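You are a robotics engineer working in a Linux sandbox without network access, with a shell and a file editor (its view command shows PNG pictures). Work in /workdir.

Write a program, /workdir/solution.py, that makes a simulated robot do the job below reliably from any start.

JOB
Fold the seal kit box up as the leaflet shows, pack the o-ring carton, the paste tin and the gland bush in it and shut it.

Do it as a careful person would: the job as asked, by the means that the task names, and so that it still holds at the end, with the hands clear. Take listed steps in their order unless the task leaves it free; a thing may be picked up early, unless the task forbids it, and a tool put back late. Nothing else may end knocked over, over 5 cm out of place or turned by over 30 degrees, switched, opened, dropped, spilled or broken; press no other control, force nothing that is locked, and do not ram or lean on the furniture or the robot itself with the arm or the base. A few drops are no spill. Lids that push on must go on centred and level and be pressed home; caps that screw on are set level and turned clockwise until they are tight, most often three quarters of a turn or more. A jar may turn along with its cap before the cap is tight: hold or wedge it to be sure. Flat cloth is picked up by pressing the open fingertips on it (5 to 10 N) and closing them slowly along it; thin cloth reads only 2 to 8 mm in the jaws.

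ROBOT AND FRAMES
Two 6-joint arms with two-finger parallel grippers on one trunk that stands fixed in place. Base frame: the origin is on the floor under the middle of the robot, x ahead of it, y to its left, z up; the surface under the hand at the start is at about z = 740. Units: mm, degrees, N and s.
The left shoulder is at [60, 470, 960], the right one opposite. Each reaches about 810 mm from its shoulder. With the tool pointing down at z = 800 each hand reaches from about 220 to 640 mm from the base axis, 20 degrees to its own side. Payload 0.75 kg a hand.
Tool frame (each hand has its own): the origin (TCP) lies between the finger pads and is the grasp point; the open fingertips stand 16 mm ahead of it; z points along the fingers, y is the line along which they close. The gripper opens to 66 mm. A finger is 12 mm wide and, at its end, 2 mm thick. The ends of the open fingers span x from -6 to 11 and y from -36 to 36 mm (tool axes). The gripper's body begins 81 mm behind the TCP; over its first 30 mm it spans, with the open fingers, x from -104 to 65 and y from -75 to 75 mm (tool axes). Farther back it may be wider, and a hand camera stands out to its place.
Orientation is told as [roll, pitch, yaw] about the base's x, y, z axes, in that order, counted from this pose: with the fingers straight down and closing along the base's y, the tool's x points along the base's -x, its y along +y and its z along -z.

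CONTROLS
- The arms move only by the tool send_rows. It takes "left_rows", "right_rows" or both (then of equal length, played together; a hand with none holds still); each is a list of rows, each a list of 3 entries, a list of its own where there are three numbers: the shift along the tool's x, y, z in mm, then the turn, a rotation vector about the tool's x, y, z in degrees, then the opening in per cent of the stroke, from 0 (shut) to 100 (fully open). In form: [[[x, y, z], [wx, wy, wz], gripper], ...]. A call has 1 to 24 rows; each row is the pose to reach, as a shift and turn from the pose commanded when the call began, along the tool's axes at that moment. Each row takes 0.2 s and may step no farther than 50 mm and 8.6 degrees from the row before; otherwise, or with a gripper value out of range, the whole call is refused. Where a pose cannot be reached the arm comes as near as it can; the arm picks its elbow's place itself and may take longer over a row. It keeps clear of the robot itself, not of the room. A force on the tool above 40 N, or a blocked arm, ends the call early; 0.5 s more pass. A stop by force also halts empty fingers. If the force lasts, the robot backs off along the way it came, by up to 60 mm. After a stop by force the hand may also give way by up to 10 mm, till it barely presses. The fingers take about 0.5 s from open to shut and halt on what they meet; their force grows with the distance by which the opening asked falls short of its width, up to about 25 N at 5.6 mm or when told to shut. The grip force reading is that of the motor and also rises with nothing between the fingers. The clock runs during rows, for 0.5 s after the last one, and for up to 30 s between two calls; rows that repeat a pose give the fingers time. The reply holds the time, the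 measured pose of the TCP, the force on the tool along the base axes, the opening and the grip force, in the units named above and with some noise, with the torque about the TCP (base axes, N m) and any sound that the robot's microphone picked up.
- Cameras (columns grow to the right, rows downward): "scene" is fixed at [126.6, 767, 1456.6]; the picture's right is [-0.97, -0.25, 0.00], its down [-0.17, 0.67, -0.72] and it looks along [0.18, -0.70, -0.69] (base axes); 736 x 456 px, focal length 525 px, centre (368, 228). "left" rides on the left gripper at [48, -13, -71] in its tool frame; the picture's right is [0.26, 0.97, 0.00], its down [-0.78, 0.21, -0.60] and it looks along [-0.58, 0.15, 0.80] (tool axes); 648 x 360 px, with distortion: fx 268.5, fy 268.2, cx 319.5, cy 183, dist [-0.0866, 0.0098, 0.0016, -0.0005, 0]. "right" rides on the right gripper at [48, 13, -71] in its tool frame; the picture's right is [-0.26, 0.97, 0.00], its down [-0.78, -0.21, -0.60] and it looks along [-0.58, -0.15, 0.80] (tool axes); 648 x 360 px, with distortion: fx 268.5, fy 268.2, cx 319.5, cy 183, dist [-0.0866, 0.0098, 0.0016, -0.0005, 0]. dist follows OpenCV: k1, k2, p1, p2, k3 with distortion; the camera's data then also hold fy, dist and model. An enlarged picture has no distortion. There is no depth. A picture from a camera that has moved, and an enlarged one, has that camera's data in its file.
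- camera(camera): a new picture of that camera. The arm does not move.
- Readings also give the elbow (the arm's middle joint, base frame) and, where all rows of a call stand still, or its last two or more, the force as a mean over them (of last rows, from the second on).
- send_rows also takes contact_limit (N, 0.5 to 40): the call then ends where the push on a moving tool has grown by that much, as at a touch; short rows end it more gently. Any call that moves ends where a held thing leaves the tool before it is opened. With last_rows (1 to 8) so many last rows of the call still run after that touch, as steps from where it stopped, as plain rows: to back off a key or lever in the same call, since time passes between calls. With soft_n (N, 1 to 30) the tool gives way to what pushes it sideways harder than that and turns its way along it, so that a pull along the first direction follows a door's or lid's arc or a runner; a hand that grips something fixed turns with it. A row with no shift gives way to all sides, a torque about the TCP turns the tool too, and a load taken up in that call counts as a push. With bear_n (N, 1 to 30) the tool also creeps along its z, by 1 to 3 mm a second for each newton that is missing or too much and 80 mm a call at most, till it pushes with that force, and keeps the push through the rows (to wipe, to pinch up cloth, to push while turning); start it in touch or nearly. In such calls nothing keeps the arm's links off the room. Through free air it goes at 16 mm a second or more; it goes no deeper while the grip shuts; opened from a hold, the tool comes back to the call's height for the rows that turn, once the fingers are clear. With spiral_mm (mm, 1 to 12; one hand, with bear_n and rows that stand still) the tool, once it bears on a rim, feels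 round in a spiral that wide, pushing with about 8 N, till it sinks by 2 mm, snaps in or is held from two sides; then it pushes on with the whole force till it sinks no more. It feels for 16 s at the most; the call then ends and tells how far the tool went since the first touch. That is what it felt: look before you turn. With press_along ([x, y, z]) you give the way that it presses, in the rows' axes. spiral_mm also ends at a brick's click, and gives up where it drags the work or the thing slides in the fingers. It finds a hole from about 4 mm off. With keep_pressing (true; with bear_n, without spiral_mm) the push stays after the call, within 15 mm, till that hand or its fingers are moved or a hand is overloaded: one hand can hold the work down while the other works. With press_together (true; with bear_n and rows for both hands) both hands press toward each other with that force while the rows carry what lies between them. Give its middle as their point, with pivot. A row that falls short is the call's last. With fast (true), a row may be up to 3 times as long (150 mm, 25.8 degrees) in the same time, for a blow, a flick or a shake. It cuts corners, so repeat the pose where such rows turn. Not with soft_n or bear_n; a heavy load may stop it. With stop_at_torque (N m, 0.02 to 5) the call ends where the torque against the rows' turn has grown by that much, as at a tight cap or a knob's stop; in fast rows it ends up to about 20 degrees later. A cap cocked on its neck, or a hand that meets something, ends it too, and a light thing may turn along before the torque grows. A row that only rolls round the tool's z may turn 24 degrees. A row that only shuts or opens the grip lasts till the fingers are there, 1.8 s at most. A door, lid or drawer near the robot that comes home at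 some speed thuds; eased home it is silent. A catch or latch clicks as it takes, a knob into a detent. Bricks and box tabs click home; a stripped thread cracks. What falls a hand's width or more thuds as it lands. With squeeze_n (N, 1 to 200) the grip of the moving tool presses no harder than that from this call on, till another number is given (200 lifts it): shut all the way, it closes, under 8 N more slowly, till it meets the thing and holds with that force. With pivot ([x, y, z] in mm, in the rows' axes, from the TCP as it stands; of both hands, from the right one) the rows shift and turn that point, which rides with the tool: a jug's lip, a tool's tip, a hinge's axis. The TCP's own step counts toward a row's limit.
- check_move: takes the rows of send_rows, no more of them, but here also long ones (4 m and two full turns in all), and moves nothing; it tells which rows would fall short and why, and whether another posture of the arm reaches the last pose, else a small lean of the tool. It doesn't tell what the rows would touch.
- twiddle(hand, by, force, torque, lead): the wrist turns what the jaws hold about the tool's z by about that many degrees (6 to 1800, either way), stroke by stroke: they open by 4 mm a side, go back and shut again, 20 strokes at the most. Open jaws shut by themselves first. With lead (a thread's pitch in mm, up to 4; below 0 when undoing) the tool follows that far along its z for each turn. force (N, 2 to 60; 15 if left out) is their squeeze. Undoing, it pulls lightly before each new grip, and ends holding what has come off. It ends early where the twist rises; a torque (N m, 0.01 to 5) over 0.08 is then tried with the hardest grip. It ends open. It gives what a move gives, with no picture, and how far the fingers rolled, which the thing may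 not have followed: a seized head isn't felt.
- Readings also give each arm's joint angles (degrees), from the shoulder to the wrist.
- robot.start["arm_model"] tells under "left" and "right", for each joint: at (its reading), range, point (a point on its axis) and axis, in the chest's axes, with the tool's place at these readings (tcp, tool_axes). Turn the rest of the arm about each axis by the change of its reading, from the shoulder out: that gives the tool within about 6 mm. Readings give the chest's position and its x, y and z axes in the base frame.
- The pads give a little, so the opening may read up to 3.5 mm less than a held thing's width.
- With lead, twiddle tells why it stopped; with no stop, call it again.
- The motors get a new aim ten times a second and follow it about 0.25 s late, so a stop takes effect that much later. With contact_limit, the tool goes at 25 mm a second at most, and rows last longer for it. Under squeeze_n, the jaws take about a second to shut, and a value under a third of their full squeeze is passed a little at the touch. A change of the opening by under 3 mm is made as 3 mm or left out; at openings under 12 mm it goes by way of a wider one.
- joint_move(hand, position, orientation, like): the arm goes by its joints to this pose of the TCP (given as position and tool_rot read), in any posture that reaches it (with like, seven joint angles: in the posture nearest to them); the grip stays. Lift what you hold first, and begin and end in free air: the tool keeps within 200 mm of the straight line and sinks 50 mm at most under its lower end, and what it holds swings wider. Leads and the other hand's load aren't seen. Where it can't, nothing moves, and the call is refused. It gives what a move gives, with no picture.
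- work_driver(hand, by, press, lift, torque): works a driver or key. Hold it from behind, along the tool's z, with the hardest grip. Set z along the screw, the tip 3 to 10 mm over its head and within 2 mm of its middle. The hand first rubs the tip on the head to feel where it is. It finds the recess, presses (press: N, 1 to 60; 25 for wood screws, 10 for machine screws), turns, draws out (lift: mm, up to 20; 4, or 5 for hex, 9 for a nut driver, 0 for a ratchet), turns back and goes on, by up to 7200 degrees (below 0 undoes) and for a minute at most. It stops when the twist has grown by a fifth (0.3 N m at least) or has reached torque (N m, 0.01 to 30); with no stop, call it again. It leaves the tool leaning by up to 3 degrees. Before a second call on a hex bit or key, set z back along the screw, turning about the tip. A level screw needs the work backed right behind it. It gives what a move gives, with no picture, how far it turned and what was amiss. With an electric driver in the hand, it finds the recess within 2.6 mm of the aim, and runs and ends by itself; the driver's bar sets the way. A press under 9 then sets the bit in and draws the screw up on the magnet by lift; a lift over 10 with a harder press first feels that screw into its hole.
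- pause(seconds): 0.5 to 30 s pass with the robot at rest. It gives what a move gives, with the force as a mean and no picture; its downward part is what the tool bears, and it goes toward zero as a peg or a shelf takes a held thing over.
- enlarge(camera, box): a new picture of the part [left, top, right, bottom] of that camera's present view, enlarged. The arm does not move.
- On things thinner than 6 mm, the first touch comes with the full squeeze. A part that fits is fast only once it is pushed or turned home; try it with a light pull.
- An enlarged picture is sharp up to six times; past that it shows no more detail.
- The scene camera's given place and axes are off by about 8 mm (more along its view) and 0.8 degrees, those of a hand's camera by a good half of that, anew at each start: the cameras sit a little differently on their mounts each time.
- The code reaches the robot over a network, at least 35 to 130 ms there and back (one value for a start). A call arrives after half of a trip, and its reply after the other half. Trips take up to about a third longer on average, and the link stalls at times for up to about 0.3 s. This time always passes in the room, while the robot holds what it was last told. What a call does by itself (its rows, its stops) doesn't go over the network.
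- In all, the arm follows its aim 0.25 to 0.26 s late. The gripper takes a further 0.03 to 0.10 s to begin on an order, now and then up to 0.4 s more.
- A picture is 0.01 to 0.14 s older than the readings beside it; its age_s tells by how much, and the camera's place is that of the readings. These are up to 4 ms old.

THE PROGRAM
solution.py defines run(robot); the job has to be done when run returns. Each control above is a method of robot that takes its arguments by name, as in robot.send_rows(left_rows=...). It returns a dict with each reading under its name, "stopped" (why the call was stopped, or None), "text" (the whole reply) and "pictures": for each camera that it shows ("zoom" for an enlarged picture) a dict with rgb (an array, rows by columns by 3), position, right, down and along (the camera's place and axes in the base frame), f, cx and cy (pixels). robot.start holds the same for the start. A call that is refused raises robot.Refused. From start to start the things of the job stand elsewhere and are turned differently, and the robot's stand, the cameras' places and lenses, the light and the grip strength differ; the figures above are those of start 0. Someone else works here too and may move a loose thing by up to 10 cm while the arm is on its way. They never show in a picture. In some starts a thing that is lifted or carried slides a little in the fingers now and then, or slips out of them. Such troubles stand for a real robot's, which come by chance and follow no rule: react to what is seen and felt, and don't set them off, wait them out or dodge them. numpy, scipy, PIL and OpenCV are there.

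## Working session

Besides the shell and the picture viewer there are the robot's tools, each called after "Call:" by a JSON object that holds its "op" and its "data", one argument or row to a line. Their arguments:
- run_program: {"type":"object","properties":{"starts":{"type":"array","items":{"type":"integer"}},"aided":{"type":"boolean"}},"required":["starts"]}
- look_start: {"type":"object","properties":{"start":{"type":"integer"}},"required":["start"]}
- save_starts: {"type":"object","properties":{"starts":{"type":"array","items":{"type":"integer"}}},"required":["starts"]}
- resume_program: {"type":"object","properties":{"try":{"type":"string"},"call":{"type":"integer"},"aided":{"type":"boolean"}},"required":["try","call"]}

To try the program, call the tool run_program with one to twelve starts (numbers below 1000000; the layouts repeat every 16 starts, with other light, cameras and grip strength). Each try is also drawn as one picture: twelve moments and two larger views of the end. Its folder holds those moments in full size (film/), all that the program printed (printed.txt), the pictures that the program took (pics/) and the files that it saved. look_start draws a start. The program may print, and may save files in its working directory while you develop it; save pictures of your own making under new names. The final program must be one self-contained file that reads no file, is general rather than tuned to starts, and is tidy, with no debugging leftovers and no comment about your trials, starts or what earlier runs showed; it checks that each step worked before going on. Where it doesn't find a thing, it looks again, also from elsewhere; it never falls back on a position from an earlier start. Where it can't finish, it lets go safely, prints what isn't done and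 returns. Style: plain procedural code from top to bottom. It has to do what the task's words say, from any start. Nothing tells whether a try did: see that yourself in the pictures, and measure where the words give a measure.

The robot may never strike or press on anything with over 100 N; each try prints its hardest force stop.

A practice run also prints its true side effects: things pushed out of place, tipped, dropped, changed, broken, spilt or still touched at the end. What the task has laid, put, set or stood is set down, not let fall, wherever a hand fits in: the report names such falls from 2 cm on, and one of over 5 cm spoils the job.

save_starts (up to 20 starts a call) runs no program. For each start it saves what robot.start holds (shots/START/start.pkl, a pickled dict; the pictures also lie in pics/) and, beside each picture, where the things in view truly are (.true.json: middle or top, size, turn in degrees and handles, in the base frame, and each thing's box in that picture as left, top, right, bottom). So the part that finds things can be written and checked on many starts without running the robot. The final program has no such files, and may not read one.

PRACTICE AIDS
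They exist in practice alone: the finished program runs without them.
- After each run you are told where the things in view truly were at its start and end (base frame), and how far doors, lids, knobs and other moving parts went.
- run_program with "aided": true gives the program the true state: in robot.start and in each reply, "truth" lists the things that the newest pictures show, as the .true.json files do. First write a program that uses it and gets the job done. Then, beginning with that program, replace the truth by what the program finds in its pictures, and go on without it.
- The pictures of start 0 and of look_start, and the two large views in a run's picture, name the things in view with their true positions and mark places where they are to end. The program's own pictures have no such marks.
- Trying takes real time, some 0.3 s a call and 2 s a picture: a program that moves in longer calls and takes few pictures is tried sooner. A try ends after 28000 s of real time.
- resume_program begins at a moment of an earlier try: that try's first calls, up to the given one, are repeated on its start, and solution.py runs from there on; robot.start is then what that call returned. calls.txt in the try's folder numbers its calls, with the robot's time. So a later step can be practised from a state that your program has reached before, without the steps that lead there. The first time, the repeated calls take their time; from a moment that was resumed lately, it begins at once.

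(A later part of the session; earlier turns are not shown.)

```bash
cd /workdir; grep -vE "^(errors|fits|item|caught| +[-0-9])|stroke:" runs/064_start98/notes.txt | cut -c1-210 | head -150
```

```text
MARK find_blank call 45 t None
things [619.8 251.3] -0.72 0.7930387 [ 512. -221.] 0.61916417 [(array([ 479., -103.]), 100, np.float32(0.74)), (array([ 580., -110.]), 0, np.float32(0.67)), (array([302. , -82.4]), 0, np.float32(0.61))]
MARK find_things call 57 t None
look 1 far call 74 t None clear 0.89 box [367.1 114.7 740. ] 32.8 tilt -0.0 far=8 || OFF 0.9 -0.4 -0.1 
look 2 far call 84 t None clear 0.89 box [365.2 114.  740. ] 32.8 tilt -0.0 far=24 || OFF 0.2 -0.0 -0.1 
far pinch: width 3.1 depth 14 far=72.5 box [358.0, 113.0, 742.0] 33.0 t0
pressed 16 4.4 136.6 [-2.6  5.2 26.3] farB=-8.4 farF=-8.3 far=141.4 box [360.0, 113.0, 741.0] 33.0 t0
pressed 19 5.5 140.5 [-1.2 -1.1 28.5] farB=-15.9 farF=-15.7 far=144.4 box [360.0, 113.0, 741.0] 33.0 t0
pressed 22 6.2 142.8 [ 0.3 -0.8 28.2] farB=-22.3 farF=-22.1 far=146.6 box [360.0, 113.0, 741.0] 33.0 t0
pressed 25 7.0 145.7 [-0.9 -1.3 28.4] farB=-27.8 farF=-27.7 far=148.6 box [360.0, 113.0, 741.0] 33.0 t0
pressed 22 7.4 147.0 [ 0.4 -0.7 18.2] farB=-34.3 farF=-33.9 far=149.8 box [360.0, 113.0, 741.0] 33.0 t0
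pressed 22.5 7.4 147.0 [ 1.3 -2.4 19.1] farB=-35.5 farF=-35.0 far=149.9 box [360.0, 113.0, 741.0] 33.0 t0
pressed 23.0 7.5 147.3 [ 1.  -1.  20.7] farB=-37.5 farF=-37.0 far=150.5 box [360.0, 113.0, 741.0] 33.0 t0
pressed 23.3 7.8 148.3 [ 1.  -3.8 21.3] farB=-40.8 farF=-40.3 far=151.3 box [360.0, 113.0, 741.0] 33.0 t0
pressed 21.7 8.3 150.0 [ 0.5  1.1 14.1] farB=-46.0 farF=-45.6 far=152.5 box [360.0, 113.0, 741.0] 33.0 t0
pressed 16.7 7.9 148.6 [-0.9  0.4 10.7] farB=-44.8 farF=-44.3 far=151.2 box [360.0, 113.0, 741.0] 33.0 t0
look 3 far call 114 t None clear 0.84 box [362.  114.4 740. ] 32.4 tilt -0.0 far=91 farF=-24 farB=-25 || OFF -0.2 -0.2 -0.2 
MARK far call 114 t None
drag to [395. 200.] 3 by far left
far pinch: width 2.0 depth 14 farB=-24.3 farF=-24.0 far=90.4 box [361.0, 116.0, 742.0] 32.0 t0
look 4 far call 125 t None clear 0.83 box [392.4 197.8 740. ] 2.9 tilt -0.0 far=89 farF=-25 farB=-25 || OFF 0.7 -0.4 -0.1 
look 5 near call 138 t None clear 0.84 box [394.4 196.7 740. ] 3.4 tilt -0.0 near=21 far=89 farF=-25 farB=-25 || OFF 0.4 -0.2 -0.2 
near pinch: width 6.0 depth 14 back=0.7 near=57.9 farB=-24.3 far=89.2 box [406.0, 198.0, 745.0] 3.0 t2
pressed 16 4.2 124.0 [ 1.9 -0.7 25. ] nearB=-5.0 nearF=-5.0 near=140.3 farB=-24.3 farF=-23.9 far=89.2 box [395.0, 200.0, 741.0] 3.0 t0
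pressed 19 4.9 126.4 [ 2.   0.4 26.4] nearB=-15.9 nearF=-15.7 near=144.5 farB=-24.3 farF=-23.9 far=89.2 box [395.0, 200.0, 741.0] 3.0 t0
pressed 22 5.7 129.4 [-1.7  3.  29. ] nearB=-23.3 nearF=-23.1 near=147.1 farB=-24.3 farF=-23.9 far=89.2 box [395.0, 200.0, 741.0] 3.0 t0
pressed 25 6.2 131.3 [ 2.5 -0.8 29.5] nearB=-28.9 nearF=-28.6 near=149.0 farB=-24.3 farF=-23.9 far=89.2 box [395.0, 200.0, 741.0] 3.0 t0
pressed 22 6.5 132.4 [ 4.4 -1.2 18.3] nearB=-36.1 nearF=-35.6 near=150.3 farB=-24.3 farF=-23.9 far=89.2 box [394.0, 200.0, 741.0] 3.0 t0
pressed 22.5 6.6 132.7 [ 6.4 -2.2 21. ] nearB=-37.7 nearF=-37.2 near=150.6 farB=-24.3 farF=-23.9 far=89.2 box [394.0, 200.0, 741.0] 3.0 t0
pressed 23.0 6.8 133.6 [ 3.5 -2.1 20.9] nearB=-40.8 nearF=-40.4 near=151.3 farB=-24.3 farF=-23.9 far=89.2 box [394.0, 200.0, 741.0] 3.0 t0
pressed 23.5 7.2 135.1 [ 3.3 -1.4 21.9] nearB=-45.4 nearF=-45.0 near=152.7 farB=-24.3 farF=-23.9 far=89.2 box [394.0, 200.0, 741.0] 3.0 t0
pressed 24.0 8.1 138.7 [ 4.3 -1.8 20.7] nearB=-55.3 nearF=-55.0 near=155.5 farB=-24.3 farF=-23.9 far=89.2 box [394.0, 201.0, 741.0] 3.0 t0
pressed 24.5 9.0 141.9 [ 3.8 -1.4 21.3] nearB=-66.9 nearF=-66.5 near=159.0 farB=-24.3 farF=-23.9 far=89.2 box [394.0, 201.0, 741.0] 3.0 t0
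look 6 near call 169 t None clear 0.82 box [391.4 198.1 740. ] 2.9 tilt -0.0 near=92 far=89 nearF=-33 farF=-25 nearB=-12 farB=-25 || OFF 0.6 -0.3 -0.1 nearB:-12/-35
MARK near call 169 t None
MARK fold_sides call 169 t None
far back ear left pinched 2.2 nearF=-34.3 near=92.8 farB=-19.4 farF=-23.9 far=90.7 box [390.0, 200.0, 741.0] 3.0 t0
held 2.0 nearF=-34.3 near=92.8 farB=147.6 farF=-23.9 far=88.1 box [389.0, 200.0, 742.0] 3.0 t0
look 7 far back ear call 187 t None clear 0.82 box [390.8 198.8 740. ] 3.1 tilt -0.0 near=92 far=88 nearF=-33 farF=-25 nearB=-3 farB=88 || OFF 0.6 -0.3 -0.2 nearB:-3/-35
near back ear left pinched 0.0 nearB=-34.9 nearF=-34.3 near=90.3 farF=-23.9 far=88.8 box [389.0, 200.0, 742.0] 3.0 t0
look 8 near back ear call 203 t None clear 0.80 box [390.7 199.1 740. ] 3.1 tilt -0.0 near=88 far=88 nearF=-33 farF=-25 farB=88 || OFF 0.5 -0.3 -0.2 nearB:-0/-35
near back ear left pinched 0.0 nearB=-34.9 nearF=-34.3 near=88.3 farF=-23.9 far=88.8 box [389.0, 200.0, 742.0] 3.0 t0
look 9 near back ear call 221 t None clear 0.82 box [389.8 197.6 740. ] 3.1 tilt -0.0 near=88 far=88 nearF=-33 farF=-25 nearB=-34 farB=88 || OFF 0.5 -0.4 -0.2 
near back ear left pinched 2.1 nearB=-20.5 nearF=-34.3 near=87.1 farF=-23.9 far=88.7 box [388.0, 199.0, 742.0] 3.0 t0
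held 2.0 nearB=148.8 nearF=-34.3 near=87.2 farB=88.1 farF=-23.9 far=88.7 box [388.0, 199.0, 741.0] 3.0 t0
look 10 near back ear call 244 t None clear 0.81 box [389.9 196.8 740. ] 3.3 tilt -0.0 near=86 far=88 nearF=-34 farF=-25 nearB=89 farB=87 || OFF 0.6 -1.3 0.1 
far front ear left pinched 2.1 nearF=-34.3 near=87.2 farB=88.1 farF=-19.2 far=89.2 box [388.0, 199.0, 742.0] 3.0 t0
held 2.0 back=-0.8 front=-1.4 inner=0.8 nearB=89.0 nearF=-34.3 near=87.2 farB=88.0 farF=148.4 far=87.7 top=0.9 box [388.0, 199.0, 744.0] 3.0 t0
look 11 far front ear call 264 t None clear 0.80 box [389.1 197.2 740. ] 3.5 tilt -0.0 near=86 far=87 nearF=-34 farF=90 nearB=88 farB=87 || OFF 0.4 -1.1 -0.1 
near front ear left pinched 2.1 front=-1.0 nearB=89.0 nearF=-21.7 near=86.6 farF=88.8 far=87.7 box [388.0, 200.0, 742.0] 3.0 t0
held 2.0 front=-1.4 inner=0.9 nearB=89.0 nearF=148.0 near=85.5 farB=88.0 farF=88.8 far=87.7 box [388.0, 200.0, 742.0] 3.0 t0
look 12 near front ear call 287 t None clear 0.79 box [388.9 197.  740. ] 3.5 tilt -0.0 near=86 far=87 nearF=89 farF=90 nearB=88 farB=87 || OFF 0.3 -1.3 -0.0 
MARK fold_ears call 287 t None
look 13 inner call 300 t None clear 0.80 box [391.3 197.4 740. ] 1.9 tilt -0.0 near=86 far=91 nearF=89 farF=89 nearB=88 farB=88 inner=8 || OFF 0.9 -0.7 -0.1 inner:8/12
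look 14 inner call 312 t None clear 0.80 box [391.6 197.  740. ] 1.6 tilt -0.0 near=85 far=91 nearF=88 farF=89 nearB=89 farB=89 inner=29 || OFF 0.5 -0.3 -0.0 inner:29/26
MARK started call 312 t None
raised front=86.7 inner=39.9 nearB=88.7 nearF=89.2 near=86.2 farB=87.8 farF=89.5 far=91.7 top=7.0 box [391.0, 198.0, 741.0] 1.0 t0
look 15 front call 328 t None clear 0.77 box [392.  196.3 740. ] 1.3 tilt -0.0 near=85 far=91 nearF=90 farF=90 nearB=89 farB=88 front=51 inner=29 || OFF 1.1 -0.0 -0.2 
MARK raised call 328 t None
drag to [330.  80.] 14 by far left
far pinch: width 2.0 depth 14 front=49.9 inner=26.6 nearB=88.7 nearF=88.5 near=86.2 farB=87.8 farF=88.8 far=91.6 top=1.4 box [390.0, 198.0, 741.0] 1.0 t0
look 16 far call 339 t None clear 0.78 box [328.3  80.5 740. ] 12.6 tilt -0.0 near=86 far=90 nearF=89 farF=90 nearB=90 farB=89 front=51 inner=28 || OFF -0.2 -0.0 -0.5 
#345 over r at [  1.6 -80.3  71.9] err [ 1.6 -3.9 -0.1] F [-6.  -6.2  0.9] w 33.7 | front=89.5 inner=26.6 nearB=88.7 nearF=89.6 near=86.2 farB=87.8 farF=89.6 far=90.2 top=1.7 box [327.0, 82.0, 741.0] 13.0 t0
#346 f6 r at [  1.6 -74.6  69.4] err [ 1.6 -1.5 -1.5] F [-3.7 -7.6  5.1] w 33.7 | front=90.5 inner=38.3 nearB=88.7 nearF=90.1 near=86.2 farB=87.8 farF=90.0 far=90.2 top=7.5 box [327.0, 82.0, 741.0] 13.0 t0
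#347 f9 r at [  1.9 -71.   66.1] err [ 1.9 -2.3 -1.8] F [-2.9 -9.5  7.8] w 33.7 | front=90.5 inner=50.4 nearB=88.7 nearF=90.2 near=86.2 farB=87.8 farF=90.1 far=90.2 top=13.6 box [327.0, 82.0, 741.0] 13.0 t0
#348 f11 r at [  1.7 -67.8  61.6] err [ 1.7 -2.5 -2.5] F [-1.6 -7.9  9.8] w 34.1 | front=90.6 inner=54.9 nearB=88.7 nearF=90.8 near=86.2 farB=87.8 farF=90.1 far=90.2 top=28.1 box [327.0, 82.0, 741.0] 13.0 t0
#349 f12 r at [  1.8 -66.1  55.5] err [ 1.8 -3.  -4. ] F [-2.  -5.9  9.1] w 34.5 | front=90.5 inner=54.9 nearB=88.7 nearF=92.1 near=86.2 farB=87.8 farF=90.1 far=90.2 top=48.2 box [327.0, 82.0, 741.0] 13.0 t0
#350 f13 r at [ -0.2 -63.9  47. ] err [-0.2 -1.9 -7.8] F [-1.  -2.1  8.4] w 34.8 | front=90.4 inner=53.8 nearB=88.7 nearF=93.2 near=87.6 farB=87.8 farF=89.9 far=90.2 top=72.3 box [327.0, 82.0, 741.0] 13.0 t0
#351 f14 r at [ -3.7 -65.   39.3] err [ -3.7  -3.  -10.8] F [1.4 0.4 6.1] w 35.2 | front=87.6 inner=54.1 nearB=88.7 nearF=89.4 near=89.3 farB=87.8 farF=89.5 far=90.2 top=87.1 box [327.0, 82.0, 741.0] 13.0 t0
stopped: stopped in row 3 (right hand): the held thing left the tool; the commanded pose is now the measured one
#353 down r at [ -3.5 -72.4  32.9] err [-3.5 -2.1 -2.1] F [-8.2 -6.8  0.5] w 27.7 | front=87.7 inner=47.0 nearB=88.7 nearF=89.5 near=89.6 farB=87.8 farF=89.5 far=90.2 top=88.4 box [327.0, 82.0, 741.0] 13.0 t0
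#354 down r at [ -1.7 -70.3  32.7] err [-1.7 -2.5  3.8] F [-8.8 -9.3  1.4] w 27.0 | front=90.5 inner=47.0 nearB=88.7 nearF=90.0 near=89.6 farB=87.8 farF=90.0 far=90.2 top=89.2 box [328.0, 83.0, 741.0] 13.0 t0
#355 down r at [ -0.  -69.8  31. ] err [-0.  -1.8  9. ] F [-12.1 -13.8   6.8] w 26.3 | front=90.5 inner=47.5 nearB=88.7 nearF=90.0 near=89.6 farB=87.8 farF=90.0 far=90.2 top=93.3 box [328.0, 84.0, 741.0] 13.0 t
#356 down r at [  2.8 -70.7  27.8] err [ 2.8 -1.7 12.8] F [-13.  -14.7   7.6] w 24.3 | front=90.5 inner=52.2 nearB=88.7 nearF=90.0 near=89.9 farB=87.8 farF=90.0 far=90.2 top=96.3 box [328.0, 84.0, 741.0] 14.0 t
#357 up3 r at [  3.9 -72.7  28.3] err [ 3.9 -3.7 10.3] F [-13.  -14.9  -2.8] w 18.9 | front=90.1 inner=61.8 nearB=88.7 nearF=89.7 near=90.0 farB=87.8 farF=89.7 far=90.2 top=96.2 box [328.0, 84.0, 742.0] 14.0 t0
#358 up7 r at [  4.1 -72.9  28.7] err [ 4.1 -3.9  6.7] F [-6.2 -7.7 -4.7] w 18.6 | front=89.7 inner=62.3 nearB=88.7 nearF=89.6 near=90.0 farB=87.8 farF=89.6 far=90.2 top=96.2 box [328.0, 85.0, 742.0] 14.0 t0
#359 up11 r at [  4.  -72.9  29.8] err [ 4.  -3.9  3.8] F [-4.5 -7.3 -8.2] w 18.3 | back=0.8 front=89.0 inner=63.2 nearB=88.7 nearF=89.6 near=90.0 farB=87.8 farF=89.6 far=90.2 top=96.2 box [328.0, 85.0, 743.0] 
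#360 up15 r at [  4.  -72.8  31.2] err [ 4.  -3.8  1.2] F [ -3.3  -4.4 -11. ] w 17.9 | back=1.3 front=88.8 inner=64.6 nearB=88.7 nearF=89.5 near=90.0 farB=87.8 farF=89.6 far=90.2 top=95.4 box [328.0, 85.0, 743.
#361 up19 r at [  4.  -72.9  31.8] err [ 4.  -3.9 -2.2] F [  1.2   0.3 -13.4] w 17.9 | back=1.6 front=88.8 inner=65.3 nearB=88.7 nearF=89.5 near=90.0 farB=87.8 farF=89.6 far=90.2 top=94.9 box [328.0, 85.0, 744.
#362 up23 r at [  3.9 -72.9  32.5] err [ 3.9 -3.9 -5.5] F [  8.3   6.5 -17. ] w 17.8 | back=1.8 front=88.8 inner=66.1 nearB=88.7 nearF=89.5 near=90.0 farB=87.8 farF=89.6 far=90.2 top=94.3 box [328.0, 85.0, 744.
#364 seat6 r at [  3.2 -73.3  28.1] err [-0.7 -0.5 -4.4] F [4.6 7.  3.2] w 17.9 | front=88.8 inner=66.5 nearB=88.7 nearF=89.5 near=90.0 farB=87.8 farF=89.6 far=90.2 top=94.1 box [328.0, 85.0, 741.0] 14.0 t0
#365 seat10 r at [  3.2 -73.4  28.1] err [-0.7 -0.6 -4.4] F [-0.5 -0.3  1.6] w 17.9 | front=88.8 inner=66.5 nearB=88.7 nearF=89.5 near=90.0 farB=87.8 farF=89.6 far=90.2 top=94.0 box [328.0, 85.0, 741.0] 14.0 t0
#366 seat14 r at [  3.1 -73.4  28.1] err [-0.8 -0.6 -4.4] F [6.1 8.4 8.5] w 17.9 | front=88.8 inner=66.6 nearB=88.7 nearF=89.5 near=90.0 farB=87.8 farF=89.6 far=90.2 top=94.0 box [328.0, 85.0, 741.0] 14.0 t0
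#367 seat17 r at [  3.1 -73.3  28.1] err [-0.8 -0.6 -4.4] F [ 7.   7.6 13.4] w 17.9 | front=88.8 inner=66.7 nearB=88.7 nearF=89.5 near=90.0 farB=87.8 farF=89.6 far=90.2 top=94.0 box [328.0, 85.0, 741.0] 14.0 t0
#368 seat20 r at [  3.1 -73.3  28.1] err [-0.8 -0.6 -4.4] F [ 5.4  5.  15.2] w 17.8 | front=88.8 inner=66.7 nearB=88.7 nearF=89.5 near=90.0 farB=87.8 farF=89.6 far=90.2 top=93.9 box [328.0, 85.0, 741.0] 14.0 t0
#369 seat23 r at [  3.1 -73.4  28.1] err [-0.8 -0.6 -4.4] F [ 1.4  0.7 16.2] w 17.8 | front=88.8 inner=66.7 nearB=88.7 nearF=89.5 near=90.0 farB=87.8 farF=89.6 far=90.2 top=93.9 box [328.0, 85.0, 741.0] 14.0 t0
#370 seat26 r at [  3.  -73.4  28. ] err [-0.9 -0.6 -4.5] F [ 1.6  2.1 20.6] w 17.8 | front=88.8 inner=66.7 nearB=88.7 nearF=89.5 near=90.0 farB=87.8 farF=89.6 far=90.2 top=93.9 box [328.0, 85.0, 741.0] 14.0 t0
#371 seat29 r at [  3.  -73.4  28. ] err [-0.9 -0.6 -4.5] F [-1.6 -2.  20.9] w 17.8 | front=88.8 inner=66.7 nearB=88.7 nearF=89.5 near=90.0 farB=87.8 farF=89.6 far=90.2 top=93.9 box [328.0, 85.0, 741.0] 14.0 t0
look 17 inner call 382 t None clear 0.80 box [328.9  83.4 740. ] 13.2 tilt -0.0 near=90 far=90 nearF=89 farF=91 nearB=90 farB=89 front=53 top=41 inner=48 || OFF 0.0 -0.1 -0.4 top:41/56 inner:48/38
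MARK raised call 382 t None
drag to [345.  80.] 20 by far left
far pinch: width 2.0 depth 14 front=52.1 inner=38.3 nearB=88.7 nearF=88.5 near=90.0 farB=87.8 farF=88.8 far=90.2 top=55.6 box [327.0, 85.0, 741.0] 13.0 t0
look 18 far call 393 t None clear 0.80 box [343.1  80.4 740. ] 18.8 tilt -0.0 near=90 far=89 nearF=89 farF=91 nearB=90 farB=89 front=53 top=40 inner=51 || OFF -0.5 0.2 -0.5 top:40/56 inner:51/38
#400 over r at [  1.5 -64.7  69.5] err [ 1.5 -2.   9. ] F [-8.9 -6.9  4.8] w 33.9 | front=62.3 inner=38.8 nearB=88.7 nearF=88.5 near=90.0 farB=87.8 farF=88.8 far=89.6 top=68.8 box [343.0, 81.0, 741.0] 19.0 t0
#401 f6 r at [  2.  -62.1  68.3] err [2.  0.5 8.9] F [-1.7 -6.4 10.3] w 33.9 | front=64.0 inner=40.1 nearB=88.7 nearF=89.4 near=90.0 farB=87.8 farF=89.8 far=90.0 top=75.3 box [343.0, 81.0, 741.0] 19.0 t0
#402 f9 r at [  1.9 -61.8  68.4] err [ 1.9  0.8 10.6] F [-3.8 -6.6 15. ] w 33.7 | front=64.4 inner=37.4 nearB=88.7 nearF=90.1 near=90.0 farB=87.8 farF=90.5 far=90.0 top=77.4 box [343.0, 81.0, 741.0] 19.0 t0
#403 f11 r at [  2.  -61.9  68.1] err [ 2.   0.7 12. ] F [-0.8 -4.7 18.6] w 33.1 | front=64.2 inner=34.8 nearB=88.7 nearF=90.2 near=90.0 farB=87.8 farF=90.6 far=90.0 top=79.5 box [343.0, 81.0, 741.0] 19.0 t0
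#404 f12 r at [  2.1 -61.9  67.8] err [ 2.1  0.7 14.1] F [-1.1 -3.  22.8] w 32.8 | front=64.0 inner=31.1 nearB=88.7 nearF=90.2 near=90.0 farB=87.8 farF=90.7 far=90.0 top=82.3 box [343.0, 81.0, 741.0] 19.0 t0
#405 f13 r at [  2.2 -62.1  67.5] err [ 2.2  0.9 17.8] F [-4.7 -5.7 29. ] w 32.6 | front=63.8 inner=26.0 nearB=88.7 nearF=90.3 near=90.1 farB=87.8 farF=90.7 far=90.0 top=86.2 box [343.0, 82.0, 741.0] 19.0 t0
#406 f14 r at [  2.3 -62.1  67.4] err [ 2.3  2.1 21.6] F [-7.9 -6.7 30.8] w 32.6 | front=63.7 inner=24.0 nearB=88.7 nearF=90.2 near=90.1 farB=87.8 farF=90.6 far=90.0 top=87.8 box [343.0, 82.0, 741.0] 19.0 t0
#407 f16 r at [  2.3 -62.9  67. ] err [ 2.3  3.3 24.6] F [-1.2 -2.  36.8] w 31.7 | front=63.3 inner=17.4 nearB=88.7 nearF=89.7 near=90.1 farB=87.8 farF=90.2 far=90.1 top=92.8 box [343.0, 82.0, 741.0] 19.0 t0
#408 f19 r at [  2.3 -63.1  66.9] err [ 2.3  3.  24.5] F [-0.7 -3.3 37.8] w 31.6 | front=63.1 inner=17.1 nearB=88.7 nearF=88.6 near=90.2 farB=87.8 farF=89.0 far=90.1 top=93.1 box [343.0, 82.0, 741.0] 19.0 t0
stopped: stopped in row 2 (right hand): the force on the tool passed its limit at 45 N (the readings are from after the stop); the commanded pose is now the measured one
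#409 f22 r at [  1.8 -62.2  68.6] err [0. 0. 0.] F [0.8 0.4 4.5] w 33.7 | front=63.8 inner=31.7 nearB=88.7 nearF=88.2 near=90.2 farB=87.8 farF=88.5 far=90.2 top=81.9 box [343.0, 82.0, 741.0] 19.0 t0
stopped: stopped in row 3 (right hand): the force on the tool passed its limit at 41 N (the readings are from after the stop); the commanded pose is now the measured one
#410 f25 r at [  1.6 -62.1  68.5] err [0. 0. 0.] F [1.9 0.5 3.8] w 33.7 | front=63.7 inner=32.1 nearB=88.7 nearF=88.2 near=90.2 farB=87.8 farF=88.4 far=90.2 top=81.6 box [343.0, 82.0, 741.0] 19.0 t0
#411 down r at [ 10.4 -73.   58.7] err [10.4 -2.7 23.8] F [-13.4 -11.6  21. ] w 26.3 | front=64.1 inner=30.8 nearB=88.6 nearF=88.7 near=90.3 farB=87.8 farF=88.7 far=90.2 top=82.6 box [347.0, 90.0, 741.0] 20.0 t
#412 down r at [ 13.9 -69.1  57.1] err [13.9 -1.2 28.2] F [-10.9 -10.2  17.5] w 26.7 | front=64.2 inner=30.7 nearB=88.6 nearF=88.9 near=90.3 farB=87.8 farF=88.9 far=90.2 top=82.6 box [348.0, 93.0, 741.0] 21.0 t
#413 down r at [ 15.3 -67.9  55.2] err [15.3  0.1 33.2] F [-12.1 -11.2  20.3] w 25.2 | front=64.4 inner=30.6 nearB=88.6 nearF=88.9 near=90.3 farB=87.8 farF=89.0 far=90.2 top=82.7 box [349.0, 95.0, 741.0] 21.0 t
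#414 down r at [ 16.1 -67.5  54.1] err [16.1  1.5 39.1] F [-12.9 -12.3  22.2] w 23.4 | front=64.5 inner=30.7 nearB=88.6 nearF=89.0 near=90.3 farB=87.8 farF=89.1 far=90.2 top=82.7 box [349.0, 96.0, 741.0] 21.0 t
#415 up3 r at [ 18.2 -69.8  54.4] err [18.2 -0.8 36.4] F [-7.  -8.4 10.7] w 0.0 | front=67.2 inner=32.4 nearB=88.5 nearF=91.5 near=90.3 farB=87.7 farF=92.3 far=90.2 top=80.9 box [349.0, 103.0, 741.0] 21.0 t0
#417 seat6 r at [ 21.1 -72.2  56.6] err [ 3.8 -1.9  2. ] F [2.2 1.7 4. ] w 0.0 | front=49.4 inner=42.5 nearB=88.5 nearF=88.5 near=90.3 farB=87.7 farF=88.8 far=90.2 top=69.3 box [349.0, 103.0, 741.0] 21.0 t0
#418 seat10 r at [ 20.4 -74.5  51.4] err [ 3.1 -4.2 -3.2] F [2.8 1.6 6.6] w 0.0 | front=45.3 inner=45.9 nearB=88.5 nearF=87.7 near=90.6 farB=87.7 farF=88.0 far=90.5 top=75.0 box [349.0, 103.0, 741.0] 21.0 t0
#419 seat14 r at [ 20.4 -75.   51.2] err [ 3.1 -4.7 -3.4] F [-6.8 -5.  11.3] w 0.0 | front=44.8 inner=45.9 nearB=88.5 nearF=87.5 near=90.6 farB=87.7 farF=87.5 far=90.6 top=75.2 box [349.0, 103.0, 742.0] 21.0 t0
#420 seat17 r at [ 20.4 -75.1  51.1] err [ 3.1 -4.8 -3.5] F [ 5.   4.5 14.8] w 0.0 | front=44.6 inner=45.4 nearB=88.5 nearF=87.4 near=90.6 farB=87.7 farF=87.4 far=90.6 top=75.8 box [349.0, 103.0, 742.0] 21.0 t0
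#421 seat20 r at [ 20.4 -75.3  51.3] err [ 3.1 -5.  -3.4] F [ 5.2  3.8 19.2] w 0.0 | front=44.2 inner=44.0 nearB=88.5 nearF=87.4 near=90.7 farB=87.7 farF=87.4 far=90.7 top=77.2 box [349.0, 103.0, 742.0] 21.0 t0
#422 seat23 r at [ 20.4 -75.5  51.1] err [ 3.1 -5.2 -3.5] F [-0.4 -1.8 19.8] w 0.0 | front=43.9 inner=43.8 nearB=88.5 nearF=87.4 near=90.7 farB=87.7 farF=87.4 far=90.7 top=77.5 box [349.0, 103.0, 742.0] 21.0 t0
#423 seat26 r at [ 20.5 -75.6  50.7] err [ 3.2 -5.3 -3.9] F [ 7.8  4.9 24.8] w 0.0 | front=43.2 inner=40.9 nearB=88.5 nearF=87.4 near=90.7 farB=87.7 farF=87.4 far=90.7 top=80.2 box [349.0, 103.0, 742.0] 21.0 t0
#424 seat29 r at [ 20.7 -83.2  46.3] err [  3.4 -12.9  -8.3] F [-6.1 -7.5 22.7] w 0.0 | front=32.4 inner=38.3 nearB=88.5 nearF=87.1 near=91.1 farB=87.7 farF=87.1 far=91.1 top=86.7 box [349.0, 103.0, 742.0] 21.0
look 19 inner call 443 t None clear 0.75 box [343.3 123.7 740. ] 21.2 tilt -0.0 near=91 far=91 nearF=89 farF=91 nearB=89 farB=87 front=33 top=43 inner=47 || OFF 0.3 -1.1 -0.3 front:33/28 top:43/56 inner:47/37
MARK started call 443 t None
raised front=27.9 inner=37.0 nearB=88.5 nearF=88.4 near=91.4 farB=87.7 farF=88.7 far=91.3 top=56.2 box [342.0, 126.0, 741.0] 22.0 t0
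look 20 front call 457 t None clear 0.76 box [342.6 123.7 740. ] 21.5 tilt -0.0 near=91 far=91 nearF=89 farF=90 nearB=89 farB=88 front=28 top=43 inner=47 || OFF -0.3 -0.6 -0.1 top:43/56 inner:47/37
MARK started call 457 t None
raised front=27.9 inner=37.0 nearB=88.5 nearF=88.4 near=91.3 farB=87.7 farF=88.7 far=91.3 top=56.2 box [342.0, 126.0, 741.0] 22.0 t0
look 21 front call 472 t None clear 0.75 box [342.5 124.  740. ] 21.5 tilt -0.0 near=91 far=91 nearF=90 farF=90 nearB=89 farB=88 front=28 top=40 inner=50 || OFF -0.0 -0.4 0.0 top:40/56 inner:50/37
MARK started call 472 t None
raised front=27.9 inner=37.0 nearB=88.5 nearF=88.4 near=91.3 farB=87.7 farF=88.7 far=91.3 top=56.2 box [341.0, 126.0, 741.0] 22.0 t0
look 22 front call 489 t None clear 0.76 box [342.6 123.7 740. ] 21.5 tilt -0.0 near=91 far=91 nearF=89 farF=90 nearB=89 farB=88 front=27 top=40 inner=50 || OFF 0.0 -0.6 -0.0 top:40/56 inner:50/37
MARK started call 489 t None
raised front=27.9 inner=37.0 nearB=88.5 nearF=88.4 near=91.3 farB=87.7 farF=88.7 far=91.3 top=56.2 box [341.0, 126.0, 741.0] 21.0 t0
look 23 front call 504 t None clear 0.75 box [342.5 123.6 740. ] 21.5 tilt -0.0 near=91 far=91 nearF=89 farF=90 nearB=89 farB=88 front=28 top=39 inner=49 || OFF 0.0 -0.8 -0.1 top:39/56 inner:49/37
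TROUBLE the double wall's tabs do not click home
look 24 floor call 509 t None clear 0.76 box [342.3 123.4 740. ] 21.5 tilt -0.0 near=91 far=91 nearF=90 farF=91 nearB=89 farB=88 front=29 top=40 inner=51 || OFF -0.3 -0.8 -0.1 top:40/56 inner:51/37
MARK started call 509 t None
raised front=27.9 inner=37.0 nearB=88.5 nearF=88.4 near=91.3 farB=87.7 farF=88.7 far=91.3 top=56.2 box [341.0, 125.0, 741.0] 21.0 t0
look 25 front call 524 t None clear 0.75 box [342.7 123.2 740. ] 21.4 tilt -0.0 near=91 far=91 nearF=89 farF=90 nearB=89 farB=88 front=27 top=41 inner=51 || OFF 0.1 -1.0 -0.2 top:41/56 inner:51/37
MARK started call 524 t None
raised front=27.9 inner=37.0 nearB=88.5 nearF=88.4 near=91.3 farB=87.6 farF=88.6 far=91.3 top=56.2 box [341.0, 125.0, 741.0] 21.0 t0
look 26 front call 541 t None clear 0.75 box [342.2 123.2 740. ] 21.4 tilt -0.0 near=91 far=91 nearF=90 farF=91 nearB=89 farB=88 front=26 top=39 inner=53 || OFF -0.1 -0.7 -0.1 top:39/56 inner:53/37
MARK started call 541 t None
raised front=27.9 inner=37.0 nearB=88.5 nearF=88.4 near=91.3 farB=87.6 farF=88.6 far=91.3 top=56.2 box [341.0, 125.0, 741.0] 21.0 t0
look 27 front call 557 t None clear 0.76 box [342.2 123.2 740. ] 21.5 tilt -0.0 near=91 far=91 nearF=90 farF=90 nearB=89 farB=88 front=24 top=38 inner=54 || OFF 0.3 -0.8 -0.0 front:24/28 top:38/56 inner:54/37
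MARK started call 557 t None
raised front=27.8 inner=37.0 nearB=88.5 nearF=88.4 near=91.3 farB=87.6 farF=88.6 far=91.3 top=56.2 box [341.0, 125.0, 741.0] 22.0 t0
look 28 front call 574 t None clear 0.76 box [341.9 123.9 740. ] 21.6 tilt -0.0 near=91 far=91 nearF=89 farF=90 nearB=89 farB=89 front=20 top=40 inner=56 || OFF 0.3 -0.4 0.0 front:20/28 top:40/56 inner:56/37
MARK started call 574 t None
raised front=27.9 inner=37.0 nearB=88.4 nearF=88.4 near=91.3 farB=87.6 farF=88.6 far=91.3 top=56.2 box [340.0, 125.0, 741.0] 21.0 t0
look 29 front call 589 t None clear 0.76 box [341.7 123.6 740. ] 21.5 tilt -0.0 near=91 far=91 nearF=89 farF=90 nearB=89 farB=88 front=18 top=41 inner=57 || OFF 0.3 -0.8 -0.1 front:18/28 top:41/56 inner:57/37
MARK started call 589 t None
```

```bash
cd /workdir; for s in 064_start105 064_start103 060_start12 060_start5; do echo == $s; awk '/MARK raised/{f=1} /MARK fold_front/{f=0} f' runs/$s/notes.txt | grep -vE "^(fits|far pinch|MARK)" | sed -E 's/(nearB|nearF|farB|farF|near|far|back)=[-0-9.]+ //g; s/ box \[.*//; s/ +/ /g' | cut -c1-150 | head -42; done
```

```text
== 064_start105
drag to [390. 80.] 26 by far left
look 14 far call 285 t None clear 0.78
#292 over r at [ 6. -86.4 73.5] err [ 1.7 -7.3 0. ] F [-9.1 -4.8 2.2] w 33.8 | front=85.8 inner=20.8 top=1.7
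#293 f6 r at [ 4.4 -78.3 70.4] err [ 0. -2.7 -2.3] F [-3.6 -6. 5. ] w 33.5 | front=90.5 inner=27.4 top=7.1
#294 f9 r at [ 4.4 -73.8 67.1] err [ 0. -3. -3.2] F [-3.8 -7.9 8.6] w 33.6 | front=90.6 inner=40.8 top=14.8
#295 f11 r at [ 4.3 -68.7 61.5] err [-0. -1.8 -5.3] F [-5. -6.7 8.8] w 34.0 | front=90.6 inner=42.6 top=40.0
#296 f12 r at [ 4.6 -67.1 56.2] err [ 0.2 -2.9 -6.4] F [-4.4 -6.2 10.2] w 34.2 | front=90.5 inner=42.3 top=60.6
#297 f13 r at [ -2.4 -56. 45.2] err [ -6.8 6.5 -12.8] F [-1.7 -0.7 6.1] w 34.4 | front=89.7 inner=40.3 top=79.5
#298 down r at [ -0.2 -72.4 31.9] err [-4.5 -1.8 -4. ] F [-13.2 -6.9 6.7] w 26.8 | front=87.8 inner=49.8 top=89.3
#299 down r at [ 3.7 -71.5 29.6] err [-0.7 -3.4 -0.3] F [-12.9 -7.2 5.3] w 26.8 | front=88.0 inner=53.6 top=89.4
stopped: stopped in row 3 (right hand): the held thing left the tool; the commanded pose is now the measured one
#301 down r at [ 6.7 -71.7 26.6] err [ 2.3 -3.7 3.5] F [-7.2 -4.2 3.9] w 25.1 | front=88.2 inner=61.6 top=88.4
stopped: stopped in row 3 (right hand): the held thing left the tool; the commanded pose is now the measured one
#303 down r at [ 8.1 -72.9 23.1] err [ 3.8 -3.9 7. ] F [-10.1 -6.6 6.4] w 23.3 | front=88.7 inner=61.8 top=95.0
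#304 up3 r at [ 8.1 -73.9 23. ] err [ 3.7 -4.9 3.9] F [11.9 4. -1.8] w 18.7 | front=89.5 inner=73.4 top=88.7
#305 up7 r at [ 8. -75.2 24.8] err [ 3.6 -6.2 1.7] F [ 8.3 3. -5.6] w 16.4 | front=88.9 inner=84.1 top=82.0
#306 up11 r at [ 7.9 -78.6 25.5] err [ 3.5 -9.6 -1.6] F [-1.8 -3.7 -8.5] w 8.5 | front=90.0 inner=108.6 top=71.6
#308 seat6 r at [ 8. -78.9 24.4] err [ 0. -0.4 -1.1] F [5.1 3.6 6.1] w 8.4 | front=89.9 inner=108.3 top=71.9
#309 seat10 r at [ 8.1 -78.9 24.4] err [ 0.1 -0.4 -1.1] F [11.4 5.9 11.1] w 8.4 | front=89.9 inner=108.2 top=71.9
#310 seat14 r at [ 8. -79. 24.3] err [ 0. -0.5 -1.2] F [ 4. 2.8 15.4] w 8.4 | front=89.9 inner=107.9 top=72.2
#311 seat17 r at [ 8. -79. 24.2] err [ 0. -0.5 -1.3] F [11.5 6.5 16.5] w 8.4 | front=89.9 inner=107.3 top=72.9
#312 seat20 r at [ 8. -79. 24.] err [-0. -0.6 -1.5] F [14.7 8.9 19.1] w 8.5 | front=89.8 inner=106.0 top=74.2
 SOUND 313 heard: click, click
#313 seat23 r at [ 8.1 -79.1 23.2] err [ 0.1 -0.6 -2.3] F [17.3 9.1 23.9] w 8.5 | front=89.6 inner=99.8 top=80.6
look 15 inner call 323 t None clear 0.77
#327 ridge0 l at [ 0.7 -75.9 55.9] err [ 0.7 1.1 -1.4] F [-0.8 5. 2. ] w 0.0 | front=89.5 inner=99.0 top=80.1
#328 ridge5 l at [ 0.8 -75.8 55.9] err [ 0.8 1.2 -1.4] F [-2.8 9.4 8.4] w 0.0 | front=89.5 inner=99.0 top=80.1
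#329 ridge10 l at [ 0.8 -75.7 55.8] err [ 0.8 1.3 -1.5] F [-1. 6.8 13.6] w 0.0 | front=89.5 inner=98.5 top=80.6
#330 ridge15 l at [ 0.5 -75.2 55.2] err [ 0.5 1.8 -2.1] F [ 1.7 -6.4 19.3] w 0.0 | front=89.5 inner=92.5 top=86.7
#331 ridge20 l at [ 0.5 -75. 54.9] err [ 0.5 2. -2.4] F [ 2.4 -8.8 24.4] w 0.0 | front=89.6 inner=89.0 top=90.2
#332 ridge24 l at [ 0.5 -74.8 54.9] err [ 0.5 2.2 -2.4] F [ 1.6 -5.8 29. ] w 0.0 | front=89.9 inner=89.0 top=90.2
#333 ridge28 l at [ 0.5 -74.5 54.9] err [ 0.5 2.5 -2.4] F [-3.2 13.3 29.2] w 0.0 | front=90.2 inner=88.9 top=90.3
#334 held l at [ 0.5 -74.9 54.9] err [ 0.5 2.1 -2.4] F [-1.4 6. 30.7] w 0.0 | front=89.7 inner=88.8 top=90.3
look 16 inner call 339 t None clear 0.77
== 064_start103
drag to [330. 140.] 14 by far left
look 18 far call 359 t None clear 0.74
#368 over r at [ 6.9 -80.5 72.9] err [ 2.5 -2.1 -0.5] F [-6.2 -8.7 2.4] w 33.9 | front=90.5 inner=23.6 top=2.7
#369 f6 r at [ 7. -75.9 70.6] err [ 2.7 -0.9 -1.9] F [-3. -7.9 5.2] w 33.6 | front=90.5 inner=34.9 top=8.7
#370 f9 r at [ 6.7 -71.8 67. ] err [ 2.4 -1.4 -3. ] F [-4.3 -9.7 9.4] w 33.6 | front=90.6 inner=46.2 top=18.1
#371 f11 r at [ 7.1 -68.1 61.6] err [ 2.7 -1.5 -4.7] F [-1.9 -9.1 9.1] w 33.9 | front=90.5 inner=46.2 top=39.4
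#372 f12 r at [ 6.8 -65.6 54.5] err [ 2.4 -1.7 -7.5] F [-0.9 -6.1 9.8] w 34.3 | front=90.5 inner=46.0 top=63.2
#373 f13 r at [ 2.5 -63.3 44.3] err [ -1.9 -0.9 -13.1] F [-1.8 -3.9 6.3] w 34.6 | front=87.2 inner=44.4 top=86.2
#374 down r at [ 2.6 -72.1 32.8] err [-1.8 -1.5 -3.2] F [ -8. -10. 8.1] w 26.2 | front=90.5 inner=45.5 top=92.6
#375 down r at [ 4.5 -71.2 30.2] err [ 0.1 -3.1 0.2] F [-10.4 -13.6 7.8] w 26.2 | front=90.5 inner=45.8 top=95.7
stopped: stopped in row 3 (right hand): the held thing left the tool; the commanded pose is now the measured one
#377 down r at [ 7.2 -70.5 26.9] err [ 2.8 -2.5 3.8] F [-5.8 -8.6 5.4] w 25.9 | front=90.5 inner=51.2 top=96.2
stopped: stopped in row 3 (right hand): the held thing left the tool; the commanded pose is now the measured one
#379 down r at [ 10.1 -72. 22.9] err [ 5.7 -3. 6.8] F [-11.3 -15.3 8.6] w 22.4 | front=90.4 inner=59.6 top=97.4
#380 up3 r at [ 9.9 -72.9 22.8] err [ 5.6 -3.9 3.7] F [-3.3 -8.1 -2.9] w 20.6 | front=89.8 inner=64.9 top=94.3
#381 up7 r at [ 10. -73.4 22.6] err [ 5.6 -4.4 -0.5] F [ 2.5 0.9 -6.8] w 19.9 | front=89.4 inner=68.7 top=91.9
#382 up11 r at [ 10. -75. 23.8] err [ 5.6 -6. -3.2] F [-3.8 -9.4 -7.6] w 15.7 | front=90.1 inner=90.7 top=76.7
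#383 up15 r at [ 11.1 -77.6 25.1] err [ 6.7 -8.6 -6. ] F [ 2.3 -1.1 -10. ] w 8.4 | front=90.3 inner=108.6 top=71.6
 SOUND 385 heard: click, click
#385 seat6 r at [ 11.5 -77.8 23.5] err [ 0.3 -0.5 -1.6] F [-3.5 -3.4 10.5] w 8.8 | front=90.1 inner=100.4 top=80.1
look 19 inner call 396 t None clear 0.72
#402 ridge0 l at [ 2. -79.8 63.7] err [ 2. -2.8 6.4] F [ 0.5 -0.2 1.9] w 0.0 | front=89.5 inner=99.2 top=79.9
#403 ridge5 l at [ 0.1 -75.6 56.2] err [ 0.1 1.4 -1.1] F [ 1.2 -2.4 3. ] w 0.0 | front=89.5 inner=99.2 top=79.9
#404 ridge10 l at [ 0.2 -74.5 54.9] err [ 0.2 2.5 -2.4] F [ 1.3 -3.1 11.3] w 0.0 | front=89.5 inner=99.2 top=79.9
#405 ridge15 l at [ 0.3 -74.4 54.8] err [ 0.3 2.6 -2.5] F [ 0.2 -2.7 12.6] w 0.0 | front=89.6 inner=98.1 top=81.0
#406 ridge20 l at [ 0.1 -73.6 53.9] err [ 0.1 3.4 -3.4] F [-1.5 1.3 17.5] w 0.0 | front=90.5 inner=90.9 top=88.3
#407 ridge24 l at [ 0.1 -73.7 53.8] err [ 0.1 3.3 -3.5] F [ 1.5 -0.8 22.1] w 0.0 | front=90.4 inner=90.3 top=88.9
#408 ridge28 l at [ 0.2 -73.8 53.7] err [ 0.2 3.2 -3.6] F [ 3.1 -6.9 27.2] w 0.0 | front=90.2 inner=89.6 top=89.6
#409 held l at [ 0.1 -73.5 53.7] err [ 0.1 3.5 -3.6] F [ 0.7 -0.9 25.5] w 0.0 | front=90.5 inner=89.5 top=89.7
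look 20 inner call 414 t None clear 0.73
== 060_start12
drag to [345. 60.] 20 by far left
look 16 far call 376
#382 over r at [ 2.3 -83. 71.3] err [ 2.3 -5.8 -1. ] F [-8.2 -6.3 2. ] w 33.8 | front=88.6 inner=23.3 top=1.4
#383 f6 r at [ 2.3 -77. 69.7] err [ 2.3 -3.1 -1.5] F [-4. -6.9 5.1] w 33.7 | front=90.5 inner=32.3 top=7.7
#384 f9 r at [ 2.2 -73.1 67.1] err [ 2.2 -3.7 -1.6] F [ -6.5 -10. 9.3] w 33.7 | front=90.6 inner=44.6 top=16.3
#385 f11 r at [ 2.1 -68.9 61.5] err [ 2.1 -3. -3.5] F [-3.1 -7.7 9.9] w 34.1 | front=90.6 inner=45.6 top=42.4
#386 f12 r at [ -0.1 -63.9 54.7] err [-0.1 -0.5 -6. ] F [-1.9 -3.7 8.2] w 34.5 | front=90.6 inner=43.9 top=66.9
#387 f13 r at [ -5.7 -60.2 44. ] err [ -5.7 1.7 -12. ] F [-3.3 -0.6 5.9] w 34.5 | front=87.3 inner=43.1 top=86.7
stopped: stopped in row 3 (right hand): the held thing left the tool; the commanded pose is now the measured one
#389 down r at [ -3.9 -71.7 31.8] err [-3.9 -1.5 -3.1] F [-6.6 -3.6 0.4] w 26.3 | front=88.0 inner=52.1 top=90.1
#390 down r at [ -0.3 -69.4 34. ] err [-0.3 -1.5 5.1] F [-12.4 -8.9 2.8] w 26.3 | front=90.5 inner=48.8 top=90.0
stopped: stopped in row 3 (right hand): the held thing left the tool; the commanded pose is now the measured one
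#392 down r at [ 3.5 -69.1 29.5] err [ 3.5 -1.2 7.5] F [-7.8 -8.5 8.4] w 24.6 | front=90.5 inner=51.9 top=96.7
stopped: stopped in row 3 (right hand): the held thing left the tool; the commanded pose is now the measured one
#394 down r at [ 5.2 -70. 22.8] err [ 5.2 -1. 7.8] F [-2.4 -3.6 7. ] w 22.8 | front=90.4 inner=59.2 top=97.7
#395 up3 r at [ 5.3 -70.7 22.9] err [ 5.3 -1.7 4.9] F [ 5. 1.5 -3.3] w 20.9 | front=89.3 inner=62.6 top=96.4
#396 up7 r at [ 5.3 -70.9 23. ] err [ 5.3 -1.9 1. ] F [ 5.8 2. -6.7] w 20.5 | front=89.0 inner=63.2 top=96.3
#397 up11 r at [ 5.2 -71.1 23.2] err [ 5.2 -2.1 -2.8] F [ 8.2 4.3 -8.8] w 20.4 | front=88.8 inner=64.7 top=95.4
#398 up15 r at [ 5.1 -72.8 24.8] err [ 5.1 -3.8 -5.2] F [ 13.2 6.2 -11.1] w 17.3 | front=88.7 inner=81.2 top=84.1
#399 up19 r at [ 5. -76.3 28.1] err [ 5. -7.3 -5.9] F [ 12.5 5.4 -13.6] w 8.3 | front=90.0 inner=110.4 top=69.7
#400 seat2 r at [ 4.8 -76.7 25.2] err [ 4.8 -7.7 -1.2] F [7.1 3.3 9.5] w 8.3 | front=90.3 inner=109.9 top=70.2
#401 seat8 r at [ 4.9 -76.8 25.3] err [ 4.9 -7.8 4.6] F [ 0.4 -2.3 19.7] w 8.3 | front=90.3 inner=109.8 top=70.3
 SOUND 402 heard: click, click
#402 seat14 r at [ 5.2 -76.8 24.3] err [ 5.2 -7.8 9.3] F [-7.7 -9.2 27.9] w 8.5 | front=90.4 inner=100.9 top=79.5
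#403 free r at [ -2. -69.5 70.1] err [-2. -0.5 -4.9] F [-1.1 -0.6 -3.3] w 26.4 | front=89.6 inner=99.7 top=79.3
look 17 inner call 415
#420 ridge0 r at [ 1. -77.1 58.2] err [ 1. -0.1 0.9] F [-6.7 -4.1 2.9] w 0.0 | front=89.6 inner=99.7 top=79.3
#421 ridge5 r at [ 0.9 -77.2 58.2] err [ 0.9 -0.2 0.9] F [0.8 0.2 8.6] w 0.0 | front=89.6 inner=99.7 top=79.3
#422 ridge10 r at [ 0.9 -76.9 57.3] err [ 0.9 0.1 -0. ] F [ 6.3 5.6 14.3] w 0.0 | front=89.5 inner=92.7 top=86.5
#423 ridge15 r at [ 0.9 -76.9 57.2] err [ 0.9 0.1 -0.1] F [-3.3 -2.1 16. ] w 0.0 | front=89.4 inner=90.7 top=88.5
#424 ridge20 r at [ 0.9 -76.9 57. ] err [ 0.9 0.1 -0.3] F [-0.7 0.6 21.5] w 0.0 | front=89.4 inner=88.8 top=90.4
#425 ridge24 r at [ 0.9 -77. 56.9] err [ 0.9 0. -0.4] F [ 3.7 3.6 28.3] w 0.0 | front=89.5 inner=88.2 top=91.0
#426 ridge28 r at [ 1. -77.1 56.9] err [ 1. -0.1 -0.4] F [-3.9 -3.4 30.7] w 0.0 | front=89.4 inner=88.1 top=91.1
#427 held r at [ 1. -77.1 56.9] err [ 1. -0.1 -0.4] F [-1.3 -2.1 30.9] w 0.0 | front=89.5 inner=87.8 top=91.4
look 18 inner call 436
== 060_start5
drag to [345. 60.] 26 by far left
look 17 far call 367
stopped: stopped in row 6 (right hand): the force on the tool passed its limit at 49 N (the readings are from after the stop); the commanded pose is n
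#374 over r at [ 0.5 -162.1 14.3] err [0. 0. 0.] F [-0.7 -0.5 3.5] w 33.7 | inner=21.4
#375 f6 r at [ -8.2 -73.2 58.9] err [ -8.2 1.5 -12.6] F [-3. -4. -4.5] w 34.4 | front=19.8 inner=39.4 top=9.5
#376 f9 r at [ -9.6 -64.1 55.8] err [ -9.6 5.9 -13.3] F [-8.7 -6.2 0.9] w 34.3 | front=17.9 inner=37.4 top=7.8
#377 f11 r at [-11.1 -60.9 49.8] err [-11.1 5.3 -15.6] F [-5.7 -4.3 2.9] w 34.2 | front=14.8 inner=35.6 top=6.9
#378 f12 r at [-11.4 -61.2 41.1] err [-11.4 2.3 -20. ] F [-7. -4.6 1.1] w 34.2 | front=11.8 inner=30.9 top=5.0
#379 down r at [ -2.7 -75.2 26.4] err [-2.7 -4.9 -8.5] F [-9.3 -4.6 0.9] w 28.1 | front=9.9 inner=27.5 top=3.5
#380 down r at [ -1.3 -71.2 24.8] err [-1.3 -3.4 -4.1] F [-9.6 -5.2 1. ] w 25.2 | front=10.5 inner=27.7 top=3.6
#381 down r at [ 0.5 -69.3 20.6] err [ 0.5 -1.4 -1.4] F [-10. -6.4 0.7] w 25.2 | front=9.4 inner=27.1 top=3.3
#382 down r at [ 4.1 -68.1 16.8] err [4.1 0.9 1.8] F [ 2.5 -0.6 3.7] w 22.4 | front=1.6 inner=38.7 top=6.0
#383 up3 r at [ 3.4 -59.2 28.1] err [ 3.4 9.8 10.1] F [2.5 1.9 0. ] w 2.2 | inner=74.9 top=11.8
#384 seat2 r at [ 3.5 -59.2 26.6] err [3.5 9.8 9.8] F [ 7.5 4.6 12.2] w 2.0 | inner=83.6 top=4.3
#385 seat8 r at [ 3.5 -59.1 26.1] err [ 3.5 9.9 10.2] F [ 6.5 4. 20. ] w 2.0 | inner=87.1 top=0.9
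#386 seat14 r at [ 3.6 -58.9 25.8] err [ 3.6 10.1 10.8] F [ 7.5 4.9 27.7] w 2.0 | inner=88.1
#387 free r at [ -8.8 -70.1 47. ] err [ -8.8 -1.1 -28. ] F [ 6. 3.5 -15.5] w 26.9 | front=6.0 inner=46.5 top=1.1
look 18 inner call 400
#404 ridge0 l at [ 0.2 -76.6 56.4] err [ 0.2 0.4 -0.9] F [-0.7 -1.3 2.3] w 0.0 | front=6.0 inner=46.5 top=1.1
#405 ridge5 l at [ -0.3 -73.4 50.3] err [-0.3 3.6 -7. ] F [-0. -1.2 2.7] w 0.0 | front=6.0 inner=46.5 top=1.1
#406 ridge10 l at [ -0.7 -69.5 43.6] err [ -0.7 7.5 -13.7] F [ 0.7 -0.6 1.6] w 0.0 | front=6.0 inner=46.5 top=1.1
#407 ridge15 l at [ -1.7 -64.1 36.7] err [ -1.7 12.9 -20.6] F [-0.7 3.5 1.5] w 0.0 | front=6.0 inner=46.5 top=1.1
#408 ridge20 l at [ -2.1 -61.3 31.3] err [ -2.1 15.7 -26. ] F [-0.4 -1.6 2.1] w 0.0 | front=6.0 inner=46.5 top=1.1
#409 ridge24 l at [ -2.9 -58.8 26.3] err [ -2.9 18.2 -31. ] F [ 0.8 -1.2 2. ] w 0.0 | front=6.0 inner=46.5 top=1.1
#410 ridge28 l at [ -3.6 -55.5 21.4] err [ -3.6 21.5 -35.9] F [-0.6 -0. 2.5] w 0.0 | front=6.0 inner=46.5 top=1.1
#411 held l at [ -4. -53.5 19. ] err [ -4. 23.5 -38.3] F [1.2 1.5 0.9] w 0.0 | front=6.0 inner=46.5 top=1.1
look 19 inner call 420
```

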